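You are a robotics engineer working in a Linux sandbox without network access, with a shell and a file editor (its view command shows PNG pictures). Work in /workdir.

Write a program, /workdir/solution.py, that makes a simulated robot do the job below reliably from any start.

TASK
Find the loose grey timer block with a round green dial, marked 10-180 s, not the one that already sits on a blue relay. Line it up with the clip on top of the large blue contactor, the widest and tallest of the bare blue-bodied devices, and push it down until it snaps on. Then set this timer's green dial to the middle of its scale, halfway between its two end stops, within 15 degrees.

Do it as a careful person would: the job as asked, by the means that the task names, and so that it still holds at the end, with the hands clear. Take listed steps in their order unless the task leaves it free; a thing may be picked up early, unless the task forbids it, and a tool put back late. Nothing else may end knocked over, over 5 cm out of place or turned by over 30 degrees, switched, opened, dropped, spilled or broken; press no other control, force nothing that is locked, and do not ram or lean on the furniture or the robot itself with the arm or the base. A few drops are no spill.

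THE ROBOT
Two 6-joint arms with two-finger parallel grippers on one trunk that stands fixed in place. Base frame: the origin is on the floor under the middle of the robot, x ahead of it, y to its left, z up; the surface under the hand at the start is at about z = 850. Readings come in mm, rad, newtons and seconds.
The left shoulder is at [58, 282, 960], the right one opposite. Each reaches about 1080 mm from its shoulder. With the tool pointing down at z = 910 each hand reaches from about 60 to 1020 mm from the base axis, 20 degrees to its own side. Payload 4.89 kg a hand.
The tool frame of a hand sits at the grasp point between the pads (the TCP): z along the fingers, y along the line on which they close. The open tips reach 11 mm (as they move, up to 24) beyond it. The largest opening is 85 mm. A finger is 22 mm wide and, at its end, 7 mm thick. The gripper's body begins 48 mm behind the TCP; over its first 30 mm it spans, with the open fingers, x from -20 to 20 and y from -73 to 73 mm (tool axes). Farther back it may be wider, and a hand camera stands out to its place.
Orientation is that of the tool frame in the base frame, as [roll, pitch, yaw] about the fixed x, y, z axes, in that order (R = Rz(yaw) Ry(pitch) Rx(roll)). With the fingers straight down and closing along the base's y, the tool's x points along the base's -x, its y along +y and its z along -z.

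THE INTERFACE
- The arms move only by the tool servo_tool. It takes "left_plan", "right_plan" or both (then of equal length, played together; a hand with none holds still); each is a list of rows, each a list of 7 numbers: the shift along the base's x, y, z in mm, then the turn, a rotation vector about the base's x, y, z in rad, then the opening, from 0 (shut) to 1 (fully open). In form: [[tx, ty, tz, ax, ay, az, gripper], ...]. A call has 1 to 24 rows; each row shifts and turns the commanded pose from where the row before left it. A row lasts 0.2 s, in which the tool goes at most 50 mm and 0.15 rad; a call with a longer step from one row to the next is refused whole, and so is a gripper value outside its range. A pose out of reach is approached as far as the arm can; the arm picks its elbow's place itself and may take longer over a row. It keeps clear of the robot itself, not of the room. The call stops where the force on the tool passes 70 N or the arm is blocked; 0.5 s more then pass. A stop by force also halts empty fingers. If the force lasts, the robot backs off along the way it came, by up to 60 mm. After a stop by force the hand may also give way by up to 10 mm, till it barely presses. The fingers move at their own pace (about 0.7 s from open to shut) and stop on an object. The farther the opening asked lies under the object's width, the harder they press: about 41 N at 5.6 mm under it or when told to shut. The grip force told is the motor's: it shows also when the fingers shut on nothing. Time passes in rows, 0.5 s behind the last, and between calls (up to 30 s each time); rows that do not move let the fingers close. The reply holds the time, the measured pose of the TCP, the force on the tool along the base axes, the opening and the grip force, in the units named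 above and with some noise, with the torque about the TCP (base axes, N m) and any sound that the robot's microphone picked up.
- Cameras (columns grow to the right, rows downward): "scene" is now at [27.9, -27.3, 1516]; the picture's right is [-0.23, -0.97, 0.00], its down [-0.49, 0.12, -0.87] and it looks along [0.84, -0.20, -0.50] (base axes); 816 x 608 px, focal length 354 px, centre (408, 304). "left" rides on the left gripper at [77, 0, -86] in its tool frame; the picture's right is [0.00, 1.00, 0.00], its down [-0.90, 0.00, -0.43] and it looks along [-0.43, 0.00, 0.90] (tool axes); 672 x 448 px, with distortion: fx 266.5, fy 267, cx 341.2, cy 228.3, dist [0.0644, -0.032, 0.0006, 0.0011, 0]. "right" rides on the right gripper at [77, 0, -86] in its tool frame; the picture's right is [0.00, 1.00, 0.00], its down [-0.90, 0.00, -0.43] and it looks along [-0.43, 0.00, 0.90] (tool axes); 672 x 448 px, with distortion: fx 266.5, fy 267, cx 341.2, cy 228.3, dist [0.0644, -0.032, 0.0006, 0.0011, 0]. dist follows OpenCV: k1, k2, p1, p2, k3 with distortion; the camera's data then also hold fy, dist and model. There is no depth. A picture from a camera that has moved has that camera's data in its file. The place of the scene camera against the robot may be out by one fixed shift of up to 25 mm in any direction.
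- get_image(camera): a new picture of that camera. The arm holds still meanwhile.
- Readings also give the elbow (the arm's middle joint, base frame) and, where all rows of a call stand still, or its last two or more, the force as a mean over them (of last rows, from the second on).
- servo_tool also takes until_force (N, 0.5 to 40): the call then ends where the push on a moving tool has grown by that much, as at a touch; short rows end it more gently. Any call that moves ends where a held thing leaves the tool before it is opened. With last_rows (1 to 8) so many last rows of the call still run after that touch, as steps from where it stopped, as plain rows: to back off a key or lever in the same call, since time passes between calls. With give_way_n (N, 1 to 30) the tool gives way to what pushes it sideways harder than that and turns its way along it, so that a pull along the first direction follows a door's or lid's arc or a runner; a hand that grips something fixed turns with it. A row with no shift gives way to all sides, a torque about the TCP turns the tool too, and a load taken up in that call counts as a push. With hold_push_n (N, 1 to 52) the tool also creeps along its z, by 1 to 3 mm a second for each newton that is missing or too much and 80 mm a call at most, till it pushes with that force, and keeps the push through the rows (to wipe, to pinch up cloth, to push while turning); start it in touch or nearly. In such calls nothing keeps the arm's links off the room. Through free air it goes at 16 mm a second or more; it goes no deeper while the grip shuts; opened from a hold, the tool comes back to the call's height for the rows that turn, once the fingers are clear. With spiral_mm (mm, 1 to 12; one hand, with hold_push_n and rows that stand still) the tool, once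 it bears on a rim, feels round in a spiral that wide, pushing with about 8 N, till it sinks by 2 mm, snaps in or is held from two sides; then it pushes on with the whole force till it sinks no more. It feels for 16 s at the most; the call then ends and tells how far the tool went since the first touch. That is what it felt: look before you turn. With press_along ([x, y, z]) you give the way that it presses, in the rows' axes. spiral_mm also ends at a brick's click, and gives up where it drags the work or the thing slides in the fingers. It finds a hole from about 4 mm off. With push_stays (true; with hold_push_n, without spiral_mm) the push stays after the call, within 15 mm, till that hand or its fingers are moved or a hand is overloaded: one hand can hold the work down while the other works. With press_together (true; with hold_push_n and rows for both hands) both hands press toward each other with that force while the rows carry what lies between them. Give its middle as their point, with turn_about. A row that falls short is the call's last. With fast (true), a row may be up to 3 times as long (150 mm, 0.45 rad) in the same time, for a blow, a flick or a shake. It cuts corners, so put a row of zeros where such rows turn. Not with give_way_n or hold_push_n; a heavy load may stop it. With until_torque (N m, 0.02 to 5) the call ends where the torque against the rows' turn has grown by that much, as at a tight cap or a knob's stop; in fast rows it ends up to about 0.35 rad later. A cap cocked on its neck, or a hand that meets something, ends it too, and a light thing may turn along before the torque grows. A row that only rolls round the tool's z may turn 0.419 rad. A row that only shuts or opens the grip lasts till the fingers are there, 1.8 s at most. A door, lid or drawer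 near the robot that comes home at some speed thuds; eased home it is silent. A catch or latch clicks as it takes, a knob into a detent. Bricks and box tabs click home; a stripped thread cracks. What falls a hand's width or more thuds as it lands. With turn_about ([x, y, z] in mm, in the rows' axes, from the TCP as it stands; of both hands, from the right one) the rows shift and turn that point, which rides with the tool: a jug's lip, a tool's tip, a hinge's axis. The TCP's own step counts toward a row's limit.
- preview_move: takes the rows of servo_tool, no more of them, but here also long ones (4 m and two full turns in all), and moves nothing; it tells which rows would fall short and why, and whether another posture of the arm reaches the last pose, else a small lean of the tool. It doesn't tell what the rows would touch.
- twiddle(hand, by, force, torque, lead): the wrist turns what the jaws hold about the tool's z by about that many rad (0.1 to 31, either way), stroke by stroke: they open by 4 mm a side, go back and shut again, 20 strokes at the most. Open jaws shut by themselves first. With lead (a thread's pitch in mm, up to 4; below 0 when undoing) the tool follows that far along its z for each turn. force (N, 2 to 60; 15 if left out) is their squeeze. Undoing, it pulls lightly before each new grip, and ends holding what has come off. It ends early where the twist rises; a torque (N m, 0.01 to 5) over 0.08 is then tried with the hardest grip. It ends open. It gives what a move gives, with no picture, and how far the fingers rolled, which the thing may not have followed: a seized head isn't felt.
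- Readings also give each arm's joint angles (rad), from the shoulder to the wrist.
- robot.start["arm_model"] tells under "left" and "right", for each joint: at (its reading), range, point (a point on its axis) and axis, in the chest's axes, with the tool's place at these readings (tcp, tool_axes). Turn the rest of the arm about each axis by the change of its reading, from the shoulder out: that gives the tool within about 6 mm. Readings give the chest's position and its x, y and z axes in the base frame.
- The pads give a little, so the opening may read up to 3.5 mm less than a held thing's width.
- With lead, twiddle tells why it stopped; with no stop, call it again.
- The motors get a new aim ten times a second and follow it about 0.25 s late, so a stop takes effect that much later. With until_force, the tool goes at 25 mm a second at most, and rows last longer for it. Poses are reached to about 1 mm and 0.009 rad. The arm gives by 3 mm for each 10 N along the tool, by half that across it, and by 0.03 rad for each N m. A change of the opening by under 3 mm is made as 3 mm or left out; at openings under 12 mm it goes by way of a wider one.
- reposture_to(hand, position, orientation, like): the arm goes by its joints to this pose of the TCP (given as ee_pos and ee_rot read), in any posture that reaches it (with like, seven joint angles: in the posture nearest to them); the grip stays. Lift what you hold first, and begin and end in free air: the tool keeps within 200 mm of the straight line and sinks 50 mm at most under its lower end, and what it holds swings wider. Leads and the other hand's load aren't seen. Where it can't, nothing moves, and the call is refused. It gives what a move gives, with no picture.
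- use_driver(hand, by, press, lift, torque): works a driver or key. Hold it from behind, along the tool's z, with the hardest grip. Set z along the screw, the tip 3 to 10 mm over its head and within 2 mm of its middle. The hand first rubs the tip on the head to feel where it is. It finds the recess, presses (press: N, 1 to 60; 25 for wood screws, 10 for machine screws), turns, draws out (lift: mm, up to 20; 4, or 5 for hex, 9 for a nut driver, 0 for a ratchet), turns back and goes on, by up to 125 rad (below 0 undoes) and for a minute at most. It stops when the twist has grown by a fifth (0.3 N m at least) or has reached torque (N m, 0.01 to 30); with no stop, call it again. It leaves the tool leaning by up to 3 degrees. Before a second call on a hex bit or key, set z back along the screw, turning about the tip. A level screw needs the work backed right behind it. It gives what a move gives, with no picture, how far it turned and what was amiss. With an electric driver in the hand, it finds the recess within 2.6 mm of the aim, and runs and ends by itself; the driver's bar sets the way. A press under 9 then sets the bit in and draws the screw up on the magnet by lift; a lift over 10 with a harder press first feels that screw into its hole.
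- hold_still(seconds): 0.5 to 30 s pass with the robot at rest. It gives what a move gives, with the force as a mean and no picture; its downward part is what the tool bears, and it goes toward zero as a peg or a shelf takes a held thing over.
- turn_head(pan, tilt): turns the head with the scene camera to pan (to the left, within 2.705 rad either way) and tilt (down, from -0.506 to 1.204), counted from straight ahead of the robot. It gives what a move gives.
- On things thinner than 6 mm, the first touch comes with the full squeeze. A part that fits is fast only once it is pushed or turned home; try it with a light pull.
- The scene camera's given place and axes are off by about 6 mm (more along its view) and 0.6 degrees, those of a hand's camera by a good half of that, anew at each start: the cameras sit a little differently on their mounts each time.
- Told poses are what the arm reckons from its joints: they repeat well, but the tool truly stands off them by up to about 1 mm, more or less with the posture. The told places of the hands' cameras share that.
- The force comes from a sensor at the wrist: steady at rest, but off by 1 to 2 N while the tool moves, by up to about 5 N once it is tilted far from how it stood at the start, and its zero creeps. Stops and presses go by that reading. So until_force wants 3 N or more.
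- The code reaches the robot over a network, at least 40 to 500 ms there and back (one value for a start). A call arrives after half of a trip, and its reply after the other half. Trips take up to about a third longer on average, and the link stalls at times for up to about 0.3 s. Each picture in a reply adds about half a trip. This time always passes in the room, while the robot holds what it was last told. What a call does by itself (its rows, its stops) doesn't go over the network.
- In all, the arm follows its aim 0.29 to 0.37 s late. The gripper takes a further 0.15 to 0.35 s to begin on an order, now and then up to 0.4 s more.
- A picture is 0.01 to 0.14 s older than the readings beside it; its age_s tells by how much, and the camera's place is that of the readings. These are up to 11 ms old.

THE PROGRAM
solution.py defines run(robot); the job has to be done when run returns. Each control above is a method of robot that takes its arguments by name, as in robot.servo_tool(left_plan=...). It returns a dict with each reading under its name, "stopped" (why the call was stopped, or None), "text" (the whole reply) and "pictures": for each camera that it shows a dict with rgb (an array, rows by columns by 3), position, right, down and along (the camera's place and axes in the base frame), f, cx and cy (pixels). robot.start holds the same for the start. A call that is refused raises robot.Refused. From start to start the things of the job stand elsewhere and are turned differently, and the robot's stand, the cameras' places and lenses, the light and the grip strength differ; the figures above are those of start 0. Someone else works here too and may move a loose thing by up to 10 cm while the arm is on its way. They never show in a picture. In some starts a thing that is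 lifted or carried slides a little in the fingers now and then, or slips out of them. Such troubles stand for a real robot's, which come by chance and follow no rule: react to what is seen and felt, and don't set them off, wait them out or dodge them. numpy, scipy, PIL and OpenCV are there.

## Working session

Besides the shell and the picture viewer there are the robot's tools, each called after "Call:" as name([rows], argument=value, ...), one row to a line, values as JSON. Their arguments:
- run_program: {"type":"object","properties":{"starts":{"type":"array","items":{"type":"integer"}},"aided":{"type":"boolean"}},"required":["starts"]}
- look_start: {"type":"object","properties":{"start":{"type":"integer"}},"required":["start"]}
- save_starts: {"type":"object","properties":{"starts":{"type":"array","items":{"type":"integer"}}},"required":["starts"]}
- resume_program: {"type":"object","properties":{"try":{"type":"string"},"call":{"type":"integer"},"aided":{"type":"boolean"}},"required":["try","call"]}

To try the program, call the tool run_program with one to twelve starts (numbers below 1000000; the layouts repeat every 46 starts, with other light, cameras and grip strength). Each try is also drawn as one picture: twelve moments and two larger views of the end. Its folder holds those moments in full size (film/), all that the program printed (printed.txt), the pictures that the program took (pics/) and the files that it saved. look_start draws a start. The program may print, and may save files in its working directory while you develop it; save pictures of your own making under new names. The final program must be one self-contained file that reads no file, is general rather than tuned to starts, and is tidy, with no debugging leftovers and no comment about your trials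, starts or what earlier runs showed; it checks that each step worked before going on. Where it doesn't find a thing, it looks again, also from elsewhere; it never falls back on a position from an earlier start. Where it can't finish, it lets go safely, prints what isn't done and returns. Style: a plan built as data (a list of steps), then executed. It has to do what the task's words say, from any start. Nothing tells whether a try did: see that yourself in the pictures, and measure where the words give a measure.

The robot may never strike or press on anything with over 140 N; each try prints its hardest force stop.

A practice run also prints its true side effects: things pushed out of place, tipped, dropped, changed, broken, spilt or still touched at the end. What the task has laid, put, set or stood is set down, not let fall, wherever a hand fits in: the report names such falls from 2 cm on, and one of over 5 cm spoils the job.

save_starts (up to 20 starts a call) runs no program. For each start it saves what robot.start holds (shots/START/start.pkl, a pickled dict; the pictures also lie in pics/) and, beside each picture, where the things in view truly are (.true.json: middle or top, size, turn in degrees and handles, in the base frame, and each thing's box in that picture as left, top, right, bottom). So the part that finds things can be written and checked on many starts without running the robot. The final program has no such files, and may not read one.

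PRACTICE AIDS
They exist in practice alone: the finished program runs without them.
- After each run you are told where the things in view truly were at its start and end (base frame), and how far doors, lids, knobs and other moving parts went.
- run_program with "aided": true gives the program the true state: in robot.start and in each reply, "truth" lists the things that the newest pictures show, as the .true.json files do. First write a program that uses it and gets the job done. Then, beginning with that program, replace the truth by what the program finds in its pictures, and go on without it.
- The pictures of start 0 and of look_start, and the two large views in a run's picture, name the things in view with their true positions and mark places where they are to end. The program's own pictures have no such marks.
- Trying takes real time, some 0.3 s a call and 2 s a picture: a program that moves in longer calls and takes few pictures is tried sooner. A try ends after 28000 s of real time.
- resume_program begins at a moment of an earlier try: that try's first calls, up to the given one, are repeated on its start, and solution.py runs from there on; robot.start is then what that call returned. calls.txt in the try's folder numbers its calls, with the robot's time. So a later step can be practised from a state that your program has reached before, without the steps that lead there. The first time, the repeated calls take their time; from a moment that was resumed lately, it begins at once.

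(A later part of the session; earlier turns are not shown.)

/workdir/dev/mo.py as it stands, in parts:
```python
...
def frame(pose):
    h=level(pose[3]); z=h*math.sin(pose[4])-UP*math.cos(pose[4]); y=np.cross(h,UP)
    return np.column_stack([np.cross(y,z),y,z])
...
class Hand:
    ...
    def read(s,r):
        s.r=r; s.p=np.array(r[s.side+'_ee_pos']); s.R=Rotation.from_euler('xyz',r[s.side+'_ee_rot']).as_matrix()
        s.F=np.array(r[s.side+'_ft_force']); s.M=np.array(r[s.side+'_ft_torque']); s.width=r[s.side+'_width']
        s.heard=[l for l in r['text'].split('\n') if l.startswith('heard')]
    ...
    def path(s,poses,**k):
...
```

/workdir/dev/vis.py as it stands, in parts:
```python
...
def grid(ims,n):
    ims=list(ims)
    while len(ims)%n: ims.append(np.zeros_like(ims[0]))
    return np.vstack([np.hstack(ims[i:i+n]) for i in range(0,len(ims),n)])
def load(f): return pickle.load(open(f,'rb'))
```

View /tmp/o.png

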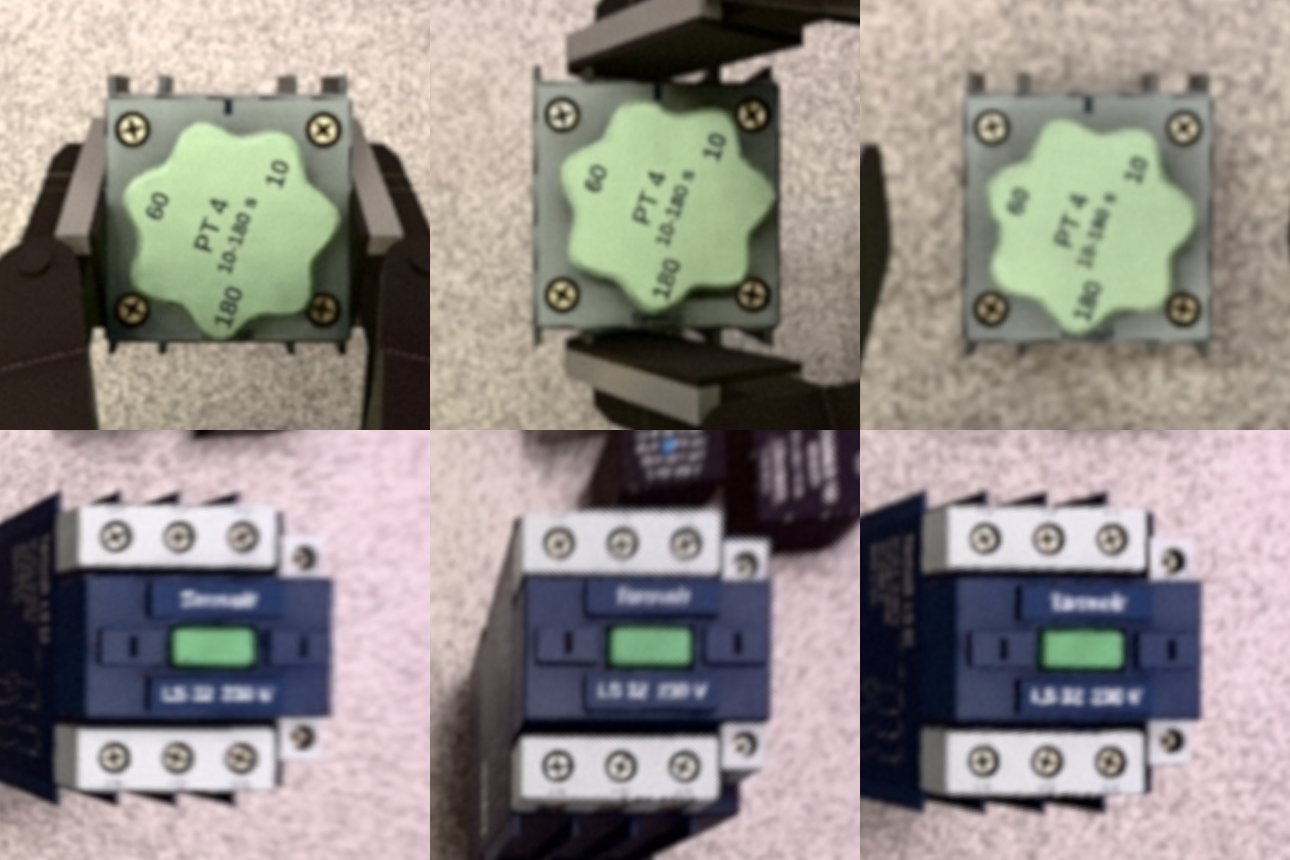

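```bash
mkdir -p /workdir/src; cd /workdir; cat > src/a_head.py <<'E'
"""Snap the loose timer block onto the large contactor and set its dial to mid-scale.

Lengths are in mm and angles in rad, in the robot's base frame.  A hand pose is
[x, y, z, heading, tilt]: the jaws close level, across the heading, the camera is on
the side of the heading, and the fingers lean from straight down toward it by the tilt.
A part's pose is [x, y, z, yaw, pitch], taken at the middle of its underside.
"""
import math
from collections import namedtuple
from itertools import product
from math import cos, pi, radians, sin

import cv2
import numpy as np
from scipy.optimize import least_squares
from scipy.spatial.transform import Rotation

UP = np.array([0.0, 0.0, 1.0])
BENCH = 850.0

# The two parts in their own axes: outer size, the green patch on top (height, half
# width) and the screw heads (x, y, height, radius of the dark ring round each).
Part = namedtuple("Part", "name size green screws enough")
TIMER = Part("timer", (43, 52, 57.5), (57.5, 15),
             np.array([(x, y, 47.8, 3.0) for x in (-16.1, 16.1) for y in (-15.2, 15.2)]), 3)
CONTACTOR = Part("contactor", (56, 85, 92), (91, 5),
                 np.array([(x, y, 87, 3.7) for x in (-18.9, -4.9, 9.0) for y in (-24.45, 24.45)]
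                          + [(22, y, 87, 2.8) for y in (-19.7, 19.7)]), 5)


# ------------------------------------------------------------------ geometry

def level(angle):
    return np.array([cos(angle), sin(angle), 0.0])


def wrap(angle, period=2 * pi):
    return (angle + period / 2) % period - period / 2


def spin(axis, angle):
    return Rotation.from_rotvec(np.asarray(axis) * angle).as_matrix()


def pose_of(place, heading, tilt=0.0):
    return np.array([*place, heading, tilt], float)


def moved(pose, shift):
    return pose + np.array([*shift, 0, 0])


def tool_axes(pose):
    """The tool's x, y and z as columns."""
    c, s, ct, st = cos(pose[3]), sin(pose[3]), cos(pose[4]), sin(pose[4])
    return np.array([[c * ct, s, c * st], [s * ct, -c, s * st], [st, 0, -ct]])


E
cat > src/b_vision.py <<'E'
# -------------------------------------------------------------------- vision

class Shot:
    """One picture of a hand camera; `eye` holds the correction of that camera's mount."""

    def __init__(self, picture, eye):
        log = np.log(picture["rgb"].astype(np.float32) + 20)
        self.light = log.mean(axis=2)
        self.green = log[..., 1] - (log[..., 0] + log[..., 2]) / 2
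        self.axes = np.array([picture["right"], picture["down"], picture["along"]], float)
        self.place = np.array(picture["position"], float)
        self.focal = np.array([picture["f"], picture.get("fy", picture["f"])])
        self.middle = np.array([picture["cx"], picture["cy"]])
        self.dist = picture.get("dist", [0] * 5)
        self.eye = eye

    def project(self, points, fix=None):
        fix = self.eye.fix if fix is None else fix
        q = ((points - self.place) @ self.axes.T - fix[:3]) @ spin(fix[3:], 1).T
        depth = np.maximum(q[..., 2], 1e-3)
        x, y = q[..., 0] / depth, q[..., 1] / depth
        k1, k2, p1, p2, k3 = self.dist
        r2 = np.minimum(x * x + y * y, 2.5)
        k = 1 + r2 * (k1 + r2 * (k2 + r2 * k3))
        bent = [x * k + 2 * p1 * x * y + p2 * (r2 + 2 * x * x),
                y * k + 2 * p2 * x * y + p1 * (r2 + 2 * y * y)]
        return np.stack(bent, axis=-1) * self.focal + self.middle

    def top_view(self, layer, centre, half, cell, yaw=0.0):
        """A level square round `centre`, seen from straight above; rows run along y."""
        steps = np.arange(-round(half / cell), round(half / cell) + 1) * cell
        points = (centre + steps[None, :, None] * level(yaw)
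                  + steps[:, None, None] * level(yaw + pi / 2))
        pixels = np.clip(self.project(points), -9, 9999).astype(np.float32)
        return cv2.remap(layer, pixels[..., 0], pixels[..., 1], cv2.INTER_CUBIC,
                         borderValue=float(np.median(layer[::8, ::8])))


def band(cell, inner, outer, reach):
    """A soft-edged ring that sums to one, in a square of half width `reach`."""
    steps = np.arange(-int(reach / cell), int(reach / cell) + 1) * cell
    r = np.hypot(*np.meshgrid(steps, steps))
    ring = np.clip((r - inner) / cell + 0.5, 0, 1) * np.clip((outer - r) / cell + 0.5, 0, 1)
    return (ring / ring.sum()).astype(np.float32)


def green_spots(shot, part, foot, half):
    """Where the part would stand for each green patch of its size, clearest first."""
    height, radius = part.green
    cell = 1.5
    green = shot.top_view(shot.green, foot + height * UP, half, cell)
    reach = 2 * radius + 6
    inside = cv2.filter2D(green, -1, band(cell, -cell, radius, reach))
    score = inside - cv2.filter2D(green, -1, band(cell, radius + 5, reach, reach))
    rows, cols = np.nonzero((score == cv2.dilate(score, np.ones((13, 13)))) & (score > 0.04))
    mid = len(green) // 2
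    return [foot + cell * np.array([cols[i] - mid, rows[i] - mid, 0])
            for i in np.argsort(-score[rows, cols])[:12]]


def ring_scores(light, cell, radius):
    """How much each place looks like a dark ring with light inside and outside of it."""
    reach = 1.35 * radius
    dark = cv2.filter2D(light, -1, band(cell, 0.72 * radius, radius, reach))
    outside = cv2.filter2D(light, -1, band(cell, radius, reach, reach))
    inside = cv2.filter2D(light, -1, band(cell, 0.4 * radius, 0.72 * radius, reach))
    return 0.7 * outside + 0.3 * inside - dark


def match_screws(shot, part, foot):
    """Fit the part's screw pattern near `foot`: (score, pose, {screw number: pixel})."""
    cell, slack, near = 0.25, 14, 4
    centre = foot + part.screws[0, 2] * UP
    light = shot.top_view(shot.light, centre, np.hypot(*part.screws[:, :2].T).max() + 8, cell)
    rings = {radius: ring_scores(light, cell, radius) for radius in set(part.screws[:, 3])}
    loose = {radius: cv2.dilate(ring, np.ones((3, 3))) for radius, ring in rings.items()}
    mid = len(light) // 2
    best = (-np.inf,)
    for yaw in np.radians(np.arange(0, 360, 1.5)):
        cells = np.rint(part.screws[:, :2] @ spin(UP, yaw)[:2, :2].T / cell).astype(int) + mid
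        total = sum(loose[radius][j - slack:j + slack + 1, i - slack:i + slack + 1]
                    for (i, j), radius in zip(cells, part.screws[:, 3])) / len(cells)
        if total.max() > best[0]:
            offset = np.array(np.unravel_index(total.argmax(), total.shape))[::-1] - slack
            best = (total.max(), yaw, offset, cells + offset)
    score, yaw, offset, cells = best
    marks = {}
    for number, (i, j) in enumerate(cells):
        patch = rings[part.screws[number, 3]][j - near:j + near + 1, i - near:i + near + 1]
        v, u = np.unravel_index(patch.argmax(), patch.shape)
        if 0 < min(u, v) and max(u, v) < 2 * near and patch[v, u] > 0.5 * score:
            x = i - near + u + summit(*patch[v, u - 1:u + 2]) - mid
            y = j - near + v + summit(*patch[v - 1:v + 2, u]) - mid
            marks[number] = shot.project(centre + cell * np.array([x, y, 0]))
    return score, pose_of(foot + [*offset * cell, 0], yaw), marks


def summit(before, at, after):
    return 0.5 * (before - after) / min(before - 2 * at + after, -1e-9)


E
cat > /tmp/t1.py <<'E'
import sys,glob,time,pickle,os
exec(open('/workdir/src/a_head.py').read()+open('/workdir/src/b_vision.py').read())
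class Eye: fix=np.zeros(6)
for f in sorted(glob.glob('/workdir/runs/012_start0/*.pkl')+glob.glob('/workdir/runs/006_start45/*.pkl')):
    d=pickle.load(open(f,'rb')); T={t['name']:t for t in d['truth'] or []}
    s=Shot(d['pic'],Eye); o=f[14:-4]
    for part,n,dz in((TIMER,'10-180 s delay dial',53),(CONTACTOR,'large contactor',46)):
        if n not in T: continue
        foot=np.array(T[n]['centre'])-[0,0,dz]; t=time.time()
        sp=green_spots(s,part,foot,300)
        res=[match_screws(s,part,p) for p in sp]
        good=[(i,r) for i,r in enumerate(res) if np.linalg.norm(r[1][:2]-foot[:2])<12]
        bad=max([(round(r[0],2),len(r[2])) for r in res if np.linalg.norm(r[1][:2]-foot[:2])>=12],default=0)
        o+=f' | {part.name[0]} d{np.linalg.norm(s.place-foot-[0,0,part.size[2]]):.0f} '+' '.join(f'#{i} {r[0]:.2f} n{len(r[2])} y{math.degrees(wrap(r[1][3])):.0f}' for i,r in good)+f' bad {bad[0] if bad else 0:.2f}'
    print(o)
E
python3 /tmp/t1.py
```

```text
006_start45/c0 | t d229 #9 0.18 n2 y103 bad 0.18 | c d155 #10 0.81 n8 y-38 bad 0.15
006_start45/c1 | t d210 #4 0.24 n2 y105 bad 0.16 | c d147 #3 0.94 n8 y-38 bad 0.13
006_start45/c2 | t d195  bad 0.17 | c d146 #3 1.02 n8 y-38 bad 0.12
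006_start45/c3 | t d213 #6 0.14 n2 y84 bad 0.20 | c d143 #4 0.80 n8 y-38 bad 0.12
006_start45/c4 | t d258  bad 0.15 | c d170 #7 0.53 n8 y-38 bad 0.07
006_start45/c5 | t d228 #10 0.16 n2 y113 bad 0.14 | c d159 #5 0.73 n8 y-38 bad 0.07
006_start45/c6 | t d210 #11 0.34 n4 y90 bad 0.17 | c d155 #5 0.80 n8 y-38 bad 0.11
006_start45/p0 | t d109 #0 0.24 n3 y59 bad 0.25 | c d153 #2 0.57 n6 y-38 bad 0.19
006_start45/p1 | t d108 #0 0.14 n3 y47 bad 0.17 | c d143 #1 0.61 n6 y-38 bad 0.12
006_start45/t0 | t d167 #11 0.49 n4 y90 bad 0.15 | c d130 #4 0.92 n6 y-38 bad 0.22
006_start45/t1 | t d133 #4 0.28 n2 y16 bad 0.20 | c d82 #4 0.66 n6 y-38 bad 0.22
006_start45/t2 | t d105 #2 0.19 n2 y160 bad 0.20 | c d51 #1 0.27 n2 y-41 bad 0.22
006_start45/t3 | t d105 #2 0.19 n3 y72 bad 0.19 | c d51 #1 0.27 n3 y-41 bad 0.22
006_start45/t4 | t d105 #2 0.22 n2 y21 bad 0.23 | c d158 #5 0.99 n8 y-38 bad 0.17
012_start0/Xc | t d96 #2 0.50 n4 y90 bad 0.21 | c d208 #7 0.22 n7 y-9 bad 0.08
012_start0/Xg | t d97 #0 0.49 n4 y90 bad 0.15 | c d141  bad 0.11
012_start0/Xl | t d97 #3 0.50 n4 y90 bad 0.21 | c d208 #7 0.22 n7 y-9 bad 0.08
012_start0/Xpre | t d136 #3 0.34 n4 y90 bad 0.15 | c d162  bad 0.12
012_start0/Yc | t d108 #1 0.43 n4 y90 bad 0.15 | c d232 #2 0.27 n8 y-9 bad 0.09
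012_start0/Yg | t d109 #1 0.43 n4 y90 bad 0.12 | c d166  bad 0.10
012_start0/Yl | t d108 #1 0.43 n4 y90 bad 0.15 | c d231 #1 0.27 n8 y-9 bad 0.09
012_start0/Ypre | t d148 #1 0.25 n4 y90 bad 0.18 | c d187  bad 0.09
012_start0/c0 | t d167  bad 0.10 | c d168 #4 0.23 n8 y-9 bad 0.09
012_start0/c1 | t d198  bad 0.07 | c d168 #3 0.22 n8 y-8 bad 0.08
012_start0/s0 | t d332  bad 0.06 | c d350 #6 0.05 n2 y-9 bad 0.06
012_start0/s1 | t d337  bad 0.05 | c d352 #8 0.06 n5 y-9 bad 0.06
012_start0/t0 | t d206 #6 0.08 n4 y90 bad 0.11 | c d243 #4 0.25 n8 y-9 bad 0.10
012_start0/t1 | t d205  bad 0.14 | c d265  bad 0.09
012_start0/t2 | t d185 #8 0.09 n4 y90 bad 0.11 | c d246  bad 0.08
```

```bash
cd /workdir; cat > /tmp/t2.py <<'E'
import cv2,numpy as np
rows=[]
for s in range(46):
    for c in ('left','right'):
        im=cv2.imread(f'shots/{s}/pics/000_{c}.png').astype(np.float32); g=im.mean(2)
        def gm(sig):
            b=cv2.GaussianBlur(g,(0,0),sig); return np.hypot(cv2.Sobel(b,-1,1,0,ksize=1),cv2.Sobel(b,-1,0,1,ksize=1))
        a,b=gm(0.5),gm(1.5); m=(a>np.percentile(a,99.5))
        R=np.median(a[m]/b[m]); sig2=(1.5**2-R*R*0.25)/(R*R-1)-0.33
        d=g-cv2.medianBlur(g,3); dark=g<60
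        br=im[g>np.percentile(g,85)].mean(0)
        rows.append((np.sqrt(max(sig2,0)),d[dark].std(),*br[::-1],(im.max(2)>=253).mean(),s,c=='right'))
rows=np.array(rows); np.set_printoptions(precision=2,suppress=True,linewidth=150)
print(np.percentile(rows[:,:6],[0,10,50,90,100],axis=0))
r=rows[rows[:,7]==1]; print(r[np.argsort(-r[:,0])][:8]); print(r[[0,1,45]]); print(r[np.argsort(-r[:,5])][:3]); print(r[np.argsort(r[:,3])][:3])
E
python3 /tmp/t2.py
```

```text
[[  0.     0.91 165.81 153.98 137.95   0.  ]
 [  0.29   1.17 184.46 173.07 158.1    0.  ]
 [  0.62   2.   203.5  191.89 175.78   0.  ]
 [  0.98   3.03 228.94 216.85 201.15   0.02]
 [  1.17   5.4  249.22 238.72 226.34   0.07]]
[[  1.17   1.71 196.66 181.03 171.78   0.    23.     1.  ]
 [  1.08   1.02 208.26 193.72 181.05   0.     0.     1.  ]
 [  1.08   1.49 249.22 230.18 212.78   0.07  16.     1.  ]
 [  1.07   1.09 179.23 167.63 155.73   0.    41.     1.  ]
 [  1.05   0.96 225.92 212.32 197.45   0.01  40.     1.  ]
 [  0.99   0.92 189.87 178.19 176.41   0.    35.     1.  ]
 [  0.98   1.45 230.8  217.67 201.46   0.02  37.     1.  ]
 [  0.95   1.15 205.54 185.14 172.83   0.    30.     1.  ]]
[[  1.08   1.02 208.26 193.72 181.05   0.     0.     1.  ]
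 [  0.63   2.08 218.78 200.65 177.75   0.     1.     1.  ]
 [  0.49   2.05 190.64 176.73 158.19   0.    45.     1.  ]]
[[  0.22   4.23 246.89 238.72 226.34   0.07  33.     1.  ]
 [  1.08   1.49 249.22 230.18 212.78   0.07  16.     1.  ]
 [  0.45   2.22 248.71 233.09 215.35   0.06  39.     1.  ]]
[[  0.59   1.63 174.72 162.13 152.12   0.     8.     1.  ]
 [  0.15   3.52 177.26 166.63 149.26   0.    17.     1.  ]
 [  1.07   1.09 179.23 167.63 155.73   0.    41.     1.  ]]
```

```bash
cd /workdir; cat > /tmp/t3.py <<'E'
import sys; sys.path.insert(0,'/workdir/dev')
import pickle,glob
exec(open('/workdir/src/a_head.py').read()+open('/workdir/src/b_vision.py').read())
class Eye: fix=np.zeros(6)
from vis import grid
def fit(s,part,foot):
    best=max((match_screws(s,part,p) for p in green_spots(s,part,foot,40)),key=lambda r:r[0]); _,pose,marks=best
    idx=list(marks); uv=np.array([marks[i] for i in idx])
    r=least_squares(lambda q:(s.project(part.screws[idx,:3]@spin(UP,q[3]).T+q[:3])-uv).ravel(),pose[:4]); return r.x
ims=[]
def show(s,q,z,half,yaw):
    im=s.top_view(s.light,q[:3]+z*UP,half,half/300,yaw)[::-1]; im=np.clip(np.exp(im)-20,0,255).astype(np.uint8); im=cv2.cvtColor(im,cv2.COLOR_GRAY2BGR)
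    for k in range(-half,half+1,5):
        p=int(round(300+k*300/half)); col=(0,0,255) if k==0 else (0,160,255)
        for m in range(-half,half+1,5): cv2.circle(im,(p,int(round(300+m*300/half))),1 if k%10 or m%10 else 2,(0,0,255) if k*m==0 else (255,100,0),-1)
    ims.append(im)
d=pickle.load(open('runs/012_start0/Xl.pkl','rb')); s=Shot(d['pic'],Eye); q=fit(s,TIMER,np.array([830,-70,955.])); print(q)
show(s,q,57.5,25,-pi/2+wrap(q[3]+pi/2,pi)+pi/2); show(s,q,49.5,25,-pi/2+wrap(q[3]+pi/2,pi))
d=pickle.load(open('runs/006_start45/c2.pkl','rb')); s=Shot(d['pic'],Eye); q=fit(s,CONTACTOR,np.array([750,-35,850.])); print(q)
show(s,q,88,35,q[3]); show(s,q,91,35,q[3])
cv2.imwrite('/tmp/o.png',grid(ims,2))
E
python3 /tmp/t3.py
```

```text
[829.01708145 -72.19277665 955.4678458    1.56933912]
[748.3681418  -29.93773724 850.07396917   5.63642169]
```

View /tmp/o.png

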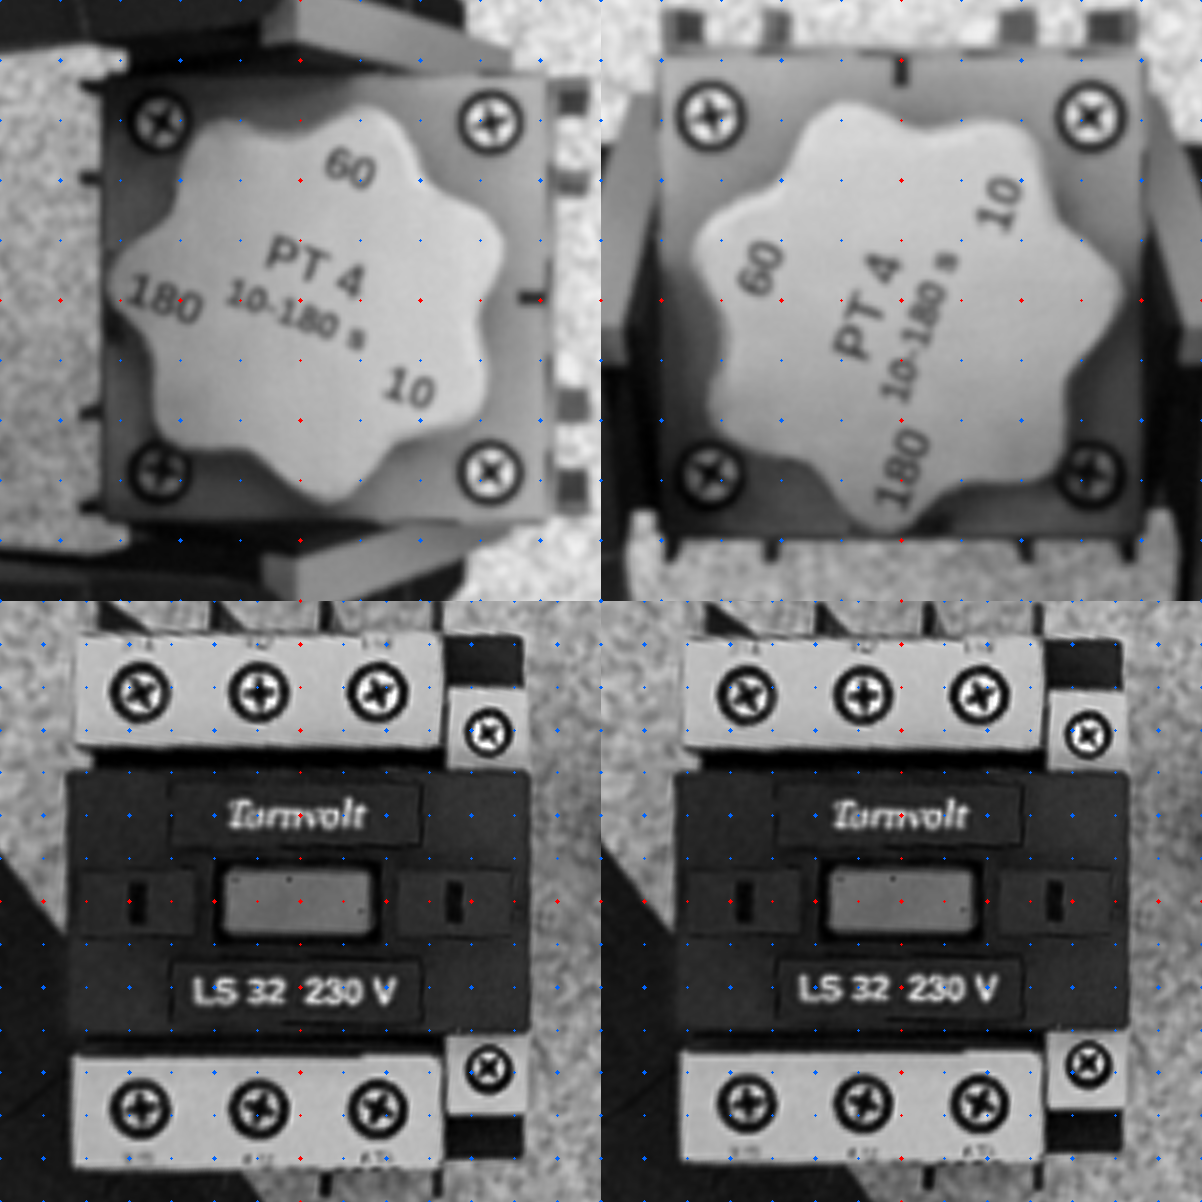

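```bash
cd /workdir; cat > src/a_head.py <<'E'
"""Snap the loose timer block onto the large contactor and set its dial to mid-scale.

Lengths are in mm and angles in rad, in the robot's base frame.  A hand's pose is
[x, y, z, heading, tilt]: the jaws close level, across the heading, the camera is on
the side of the heading, and the fingers lean from straight down toward it by the tilt.
A part's pose is [x, y, z, yaw, pitch], taken at the middle of its underside.
"""
import math
from collections import namedtuple
from itertools import product
from math import cos, pi, radians, sin

import cv2
import numpy as np
from scipy.optimize import least_squares
from scipy.spatial.transform import Rotation

UP = np.array([0.0, 0.0, 1.0])
BENCH = 850.0


# ------------------------------------------------------------------ geometry

def level(angle):
    return np.array([cos(angle), sin(angle), 0.0])


def wrap(angle, period=2 * pi):
    return (angle + period / 2) % period - period / 2


def spin(axis, angle=1.0):
    return cv2.Rodrigues(np.asarray(axis, float) * angle)[0]


def pose_of(place, heading, tilt=0.0):
    return np.array([*place, heading, tilt], float)


def moved(pose, shift):
    return pose + np.array([*shift, 0, 0])


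def placed(points, pose):
    """Points of an upright part, taken from its own axes into the base frame."""
    return points @ spin(UP, pose[3]).T + pose[:3]


def tool_axes(pose):
    """The tool's x, y and z as columns."""
    c, s, ct, st = cos(pose[3]), sin(pose[3]), cos(pose[4]), sin(pose[4])
    return np.array([[c * ct, s, c * st], [s * ct, -c, s * st], [st, 0, -ct]])


# ----------------------------------------------------------------- the parts

def paint(cell, patches):
    """Sample points (x, y, z, lightness, greenness) of patches that are laid one over
    another.  A patch is (x, y, z, radius or (half width, half depth), lightness, greenness)."""
    x, y = (grid.ravel() for grid in np.meshgrid(*[np.arange(-35 + cell / 2, 35, cell)] * 2))
    points = np.column_stack([x, y, np.full((len(x), 3), np.nan)])
    for cx, cy, z, size, light, green in patches:
        if np.isscalar(size):
            inside = np.hypot(x - cx, y - cy) <= size
        else:
            inside = (abs(x - cx) <= size[0]) & (abs(y - cy) <= size[1])
        points[inside, 2:] = z, light, green
    return points[np.isfinite(points[:, 4])]


# size: outer box; spot: height, inner and outer radius of the green patch on top;
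# screws: x, y, z and radius of the dark ring round each head; face: the top's looks.
Part = namedtuple("Part", "name size spot screws face")

TIMER_SCREWS = [(x, y, 47.8, 3.0) for x in (-16.1, 16.1) for y in (-15.2, 15.2)]
TIMER = Part("timer", (43, 52, 57.5), (57.5, 11, 22), np.array(TIMER_SCREWS), paint(1.25, [
    (0, 0, 49.5, (21, 20.5), 0.2, 0.05),
    (0, 0, 49.5, 18.5, np.nan, np.nan),
    *[(x, y, z, r, -0.1, 0.0) for x, y, z, r in TIMER_SCREWS],
    *[(x, y, z, 0.7 * r, 0.6, 0.0) for x, y, z, r in TIMER_SCREWS],
    (0, 0, 57.5, 15.5, 0.9, 0.25)]))

CONTACTOR_SCREWS = ([(x, y, 87, 3.7) for x in (-18.9, -4.9, 9.0) for y in (-24.45, 24.45)]
                    + [(22, y, 87, 2.8) for y in (-19.7, 19.7)])
CONTACTOR = Part("contactor", (56, 85, 92), (91, 2, 8), np.array(CONTACTOR_SCREWS), paint(1.5, [
    (0, 0, 89, (26.5, 18), 0.0, -0.2),
    *[(-4.8, y, 88, (21.5, 6.6), 1.2, 0.0) for y in (-24.5, 24.5)],
    *[(21.6, y, 88, (4.4, 4.7), 1.2, 0.0) for y in (-20.2, 20.2)],
    *[(x, y, z, r, 0.6, 0.0) for x, y, z, r in CONTACTOR_SCREWS],
    *[(0, y, 90, (10, 1.5), 0.5, -0.1) for y in (-10.2, 10.2)],
    (0, 0, 91, (8.7, 3.9), 0.75, 0.35)]))

# The index mark on the timer's top tells its two ends apart.
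INDEX = paint(0.25, [(0, 19.2, 49.5, (3.5, 1.0), 1, 0), (0, 19.2, 49.5, (0.8, 1.0), 0, 0)])

# The print on the dial, upright; halfway between the stops it is turned by MID_SCALE.
MID_SCALE = radians(-19)
LEGEND = paint(0.5, [(0, 0, 57.5, 14.3, 1, 0)] + [(x, y, 57.5, size, 0, 0) for x, y, size in [
    (-0.3, 2.8, (4.5, 1.4)), (-0.5, -1.5, (6.2, 1.2)),
    (8.0 + 2.4, -4.2, (2.1, 1.5)), (-0.3, 11.5, (2.1, 1.5)), (-11.3, -3.7, (3.2, 1.5))]])


E
cat > src/b_vision.py <<'E'
# -------------------------------------------------------------------- vision

class Shot:
    """One picture of a hand camera; `eye` holds the correction of that camera's mount."""

    def __init__(self, picture, eye):
        log = np.log(picture["rgb"].astype(np.float32) + 20)
        self.light = log.mean(axis=2)
        self.green = cv2.GaussianBlur(log[..., 1] - (log[..., 0] + log[..., 2]) / 2, (0, 0), 0.8)
        self.axes = np.array([picture["right"], picture["down"], picture["along"]], float)
        self.place = np.array(picture["position"], float)
        self.focal = np.array([picture["f"], picture.get("fy", picture["f"])])
        self.middle = np.array([picture["cx"], picture["cy"]])
        self.dist = picture.get("dist", [0] * 5)
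        self.eye = eye

    def project(self, points, fix=None):
        fix = self.eye.fix if fix is None else fix
        q = ((points - self.place) @ self.axes.T - fix[:3]) @ spin(fix[3:]).T
        depth = np.maximum(q[..., 2], 1e-3)
        x, y = q[..., 0] / depth, q[..., 1] / depth
        k1, k2, p1, p2, k3 = self.dist
        r2 = np.minimum(x * x + y * y, 2.5)
        k = 1 + r2 * (k1 + r2 * (k2 + r2 * k3))
        bent = [x * k + 2 * p1 * x * y + p2 * (r2 + 2 * x * x),
                y * k + 2 * p2 * x * y + p1 * (r2 + 2 * y * y)]
        return np.stack(bent, axis=-1) * self.focal + self.middle

    def sample(self, layers, points):
        """The layers' values where a 2-d array of points falls in the picture."""
        pixels = np.clip(self.project(points), -9, 9999).astype(np.float32)
        return [cv2.remap(layer, pixels, None, cv2.INTER_CUBIC, borderValue=float(layer.mean()))
                for layer in layers]

    def top_view(self, layer, centre, half, cell):
        """A level square round `centre`, seen from straight above; rows run along y."""
        steps = np.arange(-round(half / cell), round(half / cell) + 1) * cell
        x, y = np.meshgrid(steps, steps)
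        return self.sample([layer], centre + np.dstack([x, y, 0 * x]))[0]

    def likeness(self, face, poses):
        """For each pose, the correlation of the picture with a painted face standing so."""
        points = np.array([placed(face[:, :3], pose) for pose in poses])
        light, green = self.sample([self.light, self.green], points)
        seen = np.hstack([centred(light), 3 * centred(green)])
        painted = np.hstack([centred(face[:, 3]), 3 * centred(face[:, 4])])
        return seen @ painted / (np.linalg.norm(seen, axis=1) * np.linalg.norm(painted) + 1e-6)


def centred(values):
    return values - values.mean(axis=-1, keepdims=True)


def green_spots(shots, part, foot, half):
    """Where the part would stand for each green patch of its size, clearest first."""
    height, inner, outer = part.spot
    cell = 1.5
    green = np.min([shot.top_view(shot.green, foot + height * UP, half + 2 * outer, cell)
                    for shot in shots], axis=0)
    wide, too_wide = (cv2.morphologyEx(green, cv2.MORPH_OPEN, cv2.getStructuringElement(
        cv2.MORPH_ELLIPSE, (2 * round(radius / cell) + 1,) * 2)) for radius in (inner, outer))
    score = cv2.GaussianBlur(wide - too_wide, (0, 0), (3 + inner / 2) / cell)
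    rows, cols = np.nonzero((score == cv2.dilate(score, np.ones((13, 13)))) & (score > 0.02))
    shifts = cell * np.column_stack([cols, rows]) - cell * (len(green) // 2)
    order = [i for i in np.argsort(-score[rows, cols]) if abs(shifts[i]).max() <= half]
    return [foot + [*shifts[i], 0] for i in order[:10]]


def match_face(shots, part, foot):
    """Climb from `foot` to the pose where the part's face fits the pictures best."""
    def best_of(poses):
        scores = np.mean([shot.likeness(part.face, poses) for shot in shots], axis=0)
        return scores.max(), poses[scores.argmax()]

    score, pose = best_of([pose_of(foot, yaw) for yaw in np.radians(np.arange(0, 360, 10))])
    sight = np.mean([shot.place for shot in shots], axis=0) - foot - part.size[2] * UP
    steps = np.array([[1, 0, 0, 0, 0], [0, 1, 0, 0, 0], [0, 0, 0, 0.04, 0],
                      [*(2.5 * sight / np.linalg.norm(sight)), 0, 0]])
    for size in (2, 1, 0.5):
        for _ in range(8):
            before = score
            score, pose = best_of([pose, *(pose + size * steps), *(pose - size * steps)])
            if score <= before:
                break
    return score, pose


def band(cell, inner, outer, reach):
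    """A soft-edged ring that sums to one, in a square of half width `reach`."""
    steps = np.arange(-int(reach / cell), int(reach / cell) + 1) * cell
    r = np.hypot(*np.meshgrid(steps, steps))
    ring = np.clip((r - inner) / cell + 0.5, 0, 1) * np.clip((outer - r) / cell + 0.5, 0, 1)
    return (ring / ring.sum()).astype(np.float32)


def ring_scores(light, cell, radius):
    """How much each place looks like a dark ring with light inside and outside of it."""
    inside, dark, outside = (band(cell, a * radius, b * radius, 1.35 * radius)
                             for a, b in ((0.4, 0.72), (0.72, 1), (1, 1.35)))
    return cv2.filter2D(light, -1, 0.3 * inside - dark + 0.7 * outside)


def summit(before, at, after):
    return 0.5 * (before - after) / min(before - 2 * at + after, -1e-9)


def find_screws(shot, part, pose):
    """The pixels of the screw heads that show where the pose has them, by screw number."""
    cell, near = 0.2, 9
    found = {}
    for number, centre in enumerate(placed(part.screws[:, :3], pose)):
        radius = part.screws[number, 3]
        scores = ring_scores(shot.top_view(shot.light, centre, radius + 4, cell), cell, radius)
        edge = len(scores) // 2 - near
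        scores = scores[edge:-edge, edge:-edge]
        v, u = np.unravel_index(scores.argmax(), scores.shape)
        if 0 < min(u, v) and max(u, v) < 2 * near:
            x = u - near + summit(*scores[v, u - 1:u + 2])
            y = v - near + summit(*scores[v - 1:v + 2, u])
            found[number] = scores[v, u], shot.project(centre + cell * np.array([x, y, 0]))
    faint = max([0.1] + [0.3 * score for score, _ in found.values()])
    return {number: pixel for number, (score, pixel) in found.items() if score > faint}


E
sed -i 's/(8.0 + 2.4, -4.2/(10.4, -4.2/' src/a_head.py
cat > /tmp/t1.py <<'E'
import sys,glob,time,pickle,os
exec(open('/workdir/src/a_head.py').read()+open('/workdir/src/b_vision.py').read())
class Eye: fix=np.zeros(6)
def go(fs):
    ds=[pickle.load(open(f,'rb')) for f in fs]; T={t['name']:t for d in ds for t in d['truth'] or []}
    ss=[Shot(d['pic'],Eye) for d in ds]; s=ss[0]; o=fs[0][18:-4]+'+'*(len(fs)-1)
    for part,n,dz in((TIMER,'10-180 s delay dial',53),(CONTACTOR,'large contactor',46)):
        if n not in T: continue
        foot=np.array(T[n]['centre'])-[0,0,dz]; t=time.time()
        sp=green_spots(ss,part,foot,300)
        res=[match_face(ss,part,p) for p in sp]
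        good=[(i,r) for i,r in enumerate(res) if np.linalg.norm(r[1][:2]-foot[:2])<15]
        bad=max([(round(r[0],2),round(r[1][2]-foot[2])) for r in res if np.linalg.norm(r[1][:2]-foot[:2])>=15],default=0)
        o+=f' | {part.name[0]} d{np.linalg.norm(s.place-foot-[0,0,part.size[2]]):.0f} '+' '.join(f'#{i} {r[0]:.2f} n{len(find_screws(s,part,r[1]))} y{math.degrees(wrap(r[1][3])):.0f} z{r[1][2]-foot[2]:.0f}' for i,r in good)+f' bad {bad}'.replace('np.float64','')
    print(o,f'{time.time()-t:.1f}s')
for f in sorted(glob.glob('/workdir/runs/012_start0/*.pkl')+glob.glob('/workdir/runs/006_start45/[ct][0246].pkl')): go([f])
go(['/workdir/runs/012_start0/s0.pkl','/workdir/runs/012_start0/s1.pkl'])
E
python3 /tmp/t1.py
```

```text
start45/c0 | t d229 #4 0.62 n1 y77 z-14 bad ((0.76), -10) | c d155 #3 0.76 n8 y-37 z2 bad ((0.44), 10) 0.2s
start45/c2 | t d195  bad ((0.46), 7) | c d146 #3 0.75 n8 y-38 z1 bad ((0.52), 18) 0.3s
start45/c4 | t d258  bad ((0.52), -21) | c d170 #0 0.76 n8 y-38 z2 bad ((0.53), 0) 0.3s
start45/c6 | t d210 #2 0.70 n4 y90 z-3 bad ((0.47), -16) | c d155 #1 0.75 n8 y-38 z0 bad ((0.54), 0) 0.3s
start45/t0 | t d167 #4 0.73 n4 y90 z-5 bad ((0.62), 0) | c d130 #0 0.68 n6 y-38 z0 bad ((0.43), 0) 0.3s
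start45/t2 | t d105 #0 0.49 n0 y179 z-4 bad ((0.48), -6) | c d51 #1 0.47 n2 y135 z-5 bad ((0.46), -10) 0.2s
start45/t4 | t d105 #2 0.50 n1 y108 z0 bad ((0.61), -6) | c d158 #1 0.77 n8 y-38 z1 bad ((0.47), 0) 0.3s
start0/Xc | t d96 #2 0.59 n2 y90 z-7 bad ((0.6), -12) | c d208 #0 0.86 n8 y-8 z4 bad ((0.54), -37) 0.3s
start0/Xg | t d97 #0 0.63 n0 y116 z-5 bad ((0.39), -5) | c d141  bad ((0.65), -29) 0.2s
start0/Xl | t d97 #3 0.59 n4 y90 z-2 bad ((0.59), -11) | c d208 #0 0.87 n8 y-9 z4 bad ((0.55), -40) 0.3s
start0/Xpre | t d136 #3 0.82 n0 y103 z-7 bad ((0.46), -2) | c d162  bad ((0.54), -3) 0.3s
start0/Yc | t d108 #1 0.63 n2 y178 z-4 bad ((0.54), -31) | c d232 #2 0.86 n8 y-9 z3 bad ((0.62), 11) 0.3s
start0/Yg | t d109 #1 0.70 n2 y78 z-9 bad ((0.56), -37) | c d166  bad ((0.54), -21) 0.2s
start0/Yl | t d108 #1 0.63 n2 y0 z-5 bad ((0.54), -34) | c d231 #2 0.86 n8 y-9 z3 bad ((0.62), 9) 0.3s
start0/Ypre | t d148 #2 0.78 n4 y90 z-6 bad ((0.47), 4) | c d187  bad ((0.57), -22) 0.2s
start0/c0 | t d167  bad ((0.65), 10) | c d168 #3 0.86 n8 y-9 z2 bad ((0.59), 24) 0.3s
start0/c1 | t d198  bad ((0.64), 0) | c d168 #2 0.82 n8 y-8 z2 bad ((0.56), -24) 0.3s
start0/s0 | t d332 #4 0.88 n0 y-92 z-4 bad ((0.62), -16) | c d350 #4 0.86 n0 y-9 z7 bad ((0.69), -48) 0.3s
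start0/s1 | t d337 #5 0.89 n0 y91 z-2 bad ((0.57), -4) | c d352 #3 0.85 n0 y-9 z7 bad ((0.71), -48) 0.3s
start0/t0 | t d206 #5 0.83 n0 y89 z-4 bad ((0.62), -29) | c d243 #2 0.81 n8 y-9 z2 bad ((0.43), 11) 0.3s
start0/t1 | t d205 #2 0.84 n0 y-90 z-2 bad ((0.58), -31) | c d265  bad ((0.49), -14) 0.3s
start0/t2 | t d185 #4 0.84 n0 y90 z-1 bad ((0.41), -11) | c d246  bad ((0.36), -16) 0.3s
start0/s0+ | t d332 #7 0.88 n0 y-91 z-1 bad ((0.47), -28) | c d350 #2 0.84 n0 y-9 z-1 bad ((0.57), -43) 0.5s
```

```bash
cd /workdir; python3 - <<'E'
import re
a=open('src/a_head.py').read()
a=a.replace("""    (0, 0, 49.5, 18.5, np.nan, np.nan),
""","").replace("(0, 0, 57.5, 15.5, 0.9, 0.25)","(0, 0, 57.5, 16.2, 0.9, 0.3)").replace("(21, 20.5), 0.2, 0.05)","(21, 20.5), 0.3, 0.03)").replace("(x, y, z, r, -0.1, 0.0)","(x, y, z, r, 0.1, 0.0)").replace("0.7 * r, 0.6, 0.0","0.7 * r, 0.5, 0.0")
a=a.replace("return points[np.isfinite(points[:, 4])]","return points[np.isfinite(points[:, 2])]")
open('src/a_head.py','w').write(a)
b=open('src/b_vision.py').read()
b=b.replace("""    green = np.min([shot.top_view(shot.green, foot + height * UP, half + 2 * outer, cell)
                    for shot in shots], axis=0)
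""","""    green = np.min([shot.top_view(shot.green, foot + height * UP, half + 2 * outer, cell)
                    - np.median(shot.green) for shot in shots], axis=0).clip(0, 0.4)
""")
b=b[:b.index('def find_screws')]+'''def find_screws(shot, part, foot):
    """Lay the part's screw pattern over the picture near `foot`, at every yaw.
    Gives the best yaw, and the numbers and pixels of the screws that show."""
    cell, slack, near = 0.25, 12, 5
    centre = foot + part.screws[0, 2] * UP
    light = shot.top_view(shot.light, centre, np.hypot(*part.screws[:, :2].T).max() + 9, cell)
    rings = {radius: ring_scores(light, cell, radius) for radius in set(part.screws[:, 3])}
    rings = [rings[radius] for radius in part.screws[:, 3]]
    loose = [np.sqrt(cv2.dilate(ring, np.ones((3, 3))).clip(0)) for ring in rings]
    mid = len(light) // 2

    def around(layer, i, j, reach):
        return layer[j - reach:j + reach + 1, i - reach:i + reach + 1]

    def lay(yaw):
        cells = np.rint(part.screws[:, :2] @ spin(UP, yaw)[:2, :2].T / cell).astype(int) + mid
        total = np.mean([around(layer, *ij, slack) for layer, ij in zip(loose, cells)], axis=0)
        return total.max(), yaw, cells + np.unravel_index(total.argmax(), total.shape)[::-1] - slack

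    score, yaw, cells = max(map(lay, np.radians(np.arange(0, 360, 1.5))), key=lambda fit: fit[0])
    numbers, points = [], []
    for number, (i, j) in enumerate(cells):
        patch = around(rings[number], i, j, near)
        v, u = np.unravel_index(patch.argmax(), patch.shape)
        if 0 < min(u, v) and max(u, v) < 2 * near and patch[v, u] > max(0.04, 0.3 * score ** 2):
            offset = [i + u + summit(*patch[v, u - 1:u + 2]), j + v + summit(*patch[v - 1:v + 2, u])]
            numbers.append(number)
            points.append(centre + [*(np.array(offset) - near - mid) * cell, 0])
    return yaw, numbers, shot.project(np.reshape(points, (-1, 3)))


class Sighting(namedtuple("Sighting", "shot part numbers pixels pose")):
    """The screws of a part in one picture, and the pose that they give."""

    def misses(self, pose, fix=None, pitch_axis=UP):
        """How far, in pixels, the screws lie from where this pose would put them."""
        points = placed(self.part.screws[self.numbers, :3], pose)
        middle = points.mean(axis=0)
        points = (points - middle) @ spin(pitch_axis, pose[4]).T + middle
        return (self.shot.project(points, fix) - self.pixels).ravel()


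def sight(shot, part, foot, half, height_doubt):
    """The part within `half` of `foot`, if the picture shows it well enough to measure."""
    fits = [match_face([shot], part, spot) for spot in green_spots([shot], part, foot, half)]
    for score, pose in sorted(fits, key=lambda fit: -fit[0]):
        if score < 0.5 or abs(pose[2] - foot[2]) > 12 + height_doubt:
            continue
        for _ in range(2):
            pose[3], numbers, pixels = find_screws(shot, part, pose[:3])
            if len(numbers) < 0.75 * len(part.screws):
                break
            seen = Sighting(shot, part, numbers, pixels, pose)
            fit = least_squares(lambda q: seen.misses([*q, 0]), pose[:4], loss="soft_l1", f_scale=0.4)
            pose[:4] = fit.x
        else:
            if abs(fit.fun).mean() < 0.6 and abs(pose[2] - foot[2]) < 6 + height_doubt:
                return seen
    return None


'''
open('src/b_vision.py','w').write(b)
E
cat > /tmp/t1.py <<'E'
import sys,glob,time,pickle,os
exec(open('/workdir/src/a_head.py').read()+open('/workdir/src/b_vision.py').read())
class Eye: fix=np.zeros(6)
def go(fs):
    ds=[pickle.load(open(f,'rb')) for f in fs]; T={t['name']:t for d in ds for t in d['truth'] or []}
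    ss=[Shot(d['pic'],Eye) for d in ds]; s=ss[0]; o=fs[0][18:-4]+'+'*(len(fs)-1)
    for part,n,dz in((TIMER,'10-180 s delay dial',53),(CONTACTOR,'large contactor',46)):
        if n not in T: continue
        foot=np.array(T[n]['centre'])-[0,0,dz]; t=time.time()
        sp=green_spots(ss,part,foot,300)
        res=[match_face(ss,part,p) for p in sp]
        good=[(i,r) for i,r in enumerate(res) if np.linalg.norm(r[1][:2]-foot[:2])<15]
        o+=f' | {part.name[0]} d{np.linalg.norm(s.place-foot-[0,0,part.size[2]]):.0f} '+' '.join(f'#{i} {r[0]:.2f} z{r[1][2]-foot[2]:.0f}' for i,r in good)
        g=sight(s,part,foot,130,6)
        if g: o+=f' n{len(g.numbers)} {np.round(g.pose[:3]-foot,1)} y{math.degrees(wrap(g.pose[3])):.1f} e{abs(g.misses(g.pose)).mean():.2f}'
    print(o)
for f in sorted(glob.glob('/workdir/runs/012_start0/*[gelt012].pkl')+glob.glob('/workdir/runs/006_start45/[ct][046].pkl')+glob.glob('/workdir/runs/005_start1/t[0-6].pkl')): go([f])
go(['/workdir/runs/012_start0/s0.pkl','/workdir/runs/012_start0/s1.pkl'])
E
python3 /tmp/t1.py
```

```text
start1/t0 | t d147 #2 0.55 z0 n4 [ 1.3 -0.2 -2.1] y90.0 e0.04 | c d150 #0 0.61 z-2 n7 [-1.5 -2.7 -1.7] y76.8 e0.07
start1/t1 | t d129 #1 0.53 z-6 n4 [ 1.5 -0.  -2.6] y90.0 e0.07 | c d133 #0 0.61 z-2 n6 [-2.1 -4.1 -0.4] y77.2 e0.33
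start1/t2 | t d126 #3 0.56 z-6 n4 [ 0.1  0.8 -2.2] y90.0 e0.07 | c d142 #0 0.69 z-4 n8 [-3.  -1.5 -2.2] y77.0 e0.10
start1/t3 | t d123 #0 0.51 z-12 | c d159 #0 0.43 z-3
start1/t4 | t d134 #0 0.48 z-1 | c d186 #0 0.69 z-3 n6 [-3.3 -1.6 -2.3] y77.2 e0.13
start1/t5 | t d127 #2 0.52 z-3 n4 [ 2.4  0.2 -1. ] y89.8 e0.05 | c d158 #2 0.60 z-2
start1/t6 | t d192 #2 0.65 z0 n4 [ 0.7 -0.  -1.3] y90.0 e0.03 | c d184 #1 0.75 z0 n7 [-2.4 -1.8  0.2] y77.0 e0.04
start45/c0 | t d229 #4 0.55 z-7 n4 [ 2.6 -1.3 -0.4] y89.8 e0.10 | c d155 #0 0.76 z2 n8 [ 5.3 -0.9  0.1] y-37.0 e0.04
start45/c4 | t d258  | c d170 #0 0.76 z2 n8 [ 2.7 -2.5  2. ] y-37.1 e0.09
start45/c6 | t d210 #2 0.57 z2 n4 [-6.5 -0.4 -1.2] y90.0 e0.09 | c d155 #0 0.75 z0 n8 [-3.4  0.4 -0.2] y-37.1 e0.06
start45/t0 | t d167 #2 0.59 z-1 n4 [ 5.  -2.7 -2.3] y90.0 e0.03 | c d130 #0 0.68 z0 n7 [ 8.2 -3.1 -0.6] y-37.1 e0.11
start45/t4 | t d105 #1 0.41 z0 | c d158 #1 0.77 z1 n8 [ 7.  -3.2  0.6] y-37.1 e0.06
start0/Xg | t d97 #0 0.51 z-4 n4 [-1.2 -2.2  0.5] y89.9 e0.03 | c d141 
start0/Xl | t d97 #1 0.46 z-2 | c d208 #0 0.87 z4 n8 [-5.7 -0.8  4.5] y-8.4 e0.08
start0/Xpre | t d136 #3 0.71 z-1 n4 [-0.7 -2.1  0.8] y89.8 e0.02 | c d162 
start0/Yg | t d109 #1 0.53 z-2 n4 [ 2.3 -2.2  0.5] y90.1 e0.06 | c d166 
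start0/Yl | t d108 #1 0.50 z-2 | c d231 #1 0.86 z3 n8 [-3.5 -0.9  3.6] y-8.4 e0.05
start0/Ypre | t d148 #2 0.67 z0 n4 [ 1.8 -2.   0.9] y89.9 e0.08 | c d187 
start0/c0 | t d167  | c d168 #0 0.86 z2 n8 [-4.4 -0.   2.4] y-8.3 e0.09
start0/c1 | t d198  | c d168 #2 0.82 z2 n8 [-1.6 -3.3  3.2] y-8.3 e0.08
start0/s0 | t d332 #0 0.78 z7 | c d350 #3 0.86 z7 n6 [-7.3 -1.9 10.2] y-8.4 e0.05
start0/s1 | t d337 #0 0.79 z8 | c d352 #2 0.85 z7 n7 [-7.6  2.6  9.8] y-8.5 e0.09
start0/t0 | t d206 #4 0.69 z6 n4 [ 1.1 -3.4  1.8] y89.5 e0.07 | c d243 #2 0.81 z2 n8 [-4.6 -4.1  3.4] y-8.5 e0.04
start0/t1 | t d205 #1 0.69 z7 n4 [-1.6 -0.9  0.7] y89.7 e0.12 | c d265 
start0/t2 | t d185 #5 0.69 z2 n4 [-1.8 -2.1  1.5] y89.6 e0.08 | c d246 
start0/s0+ | t d332 #0 0.78 z1 | c d350 #1 0.84 z-1 n6 [-7.3 -1.9 10.2] y-8.4 e0.05
```

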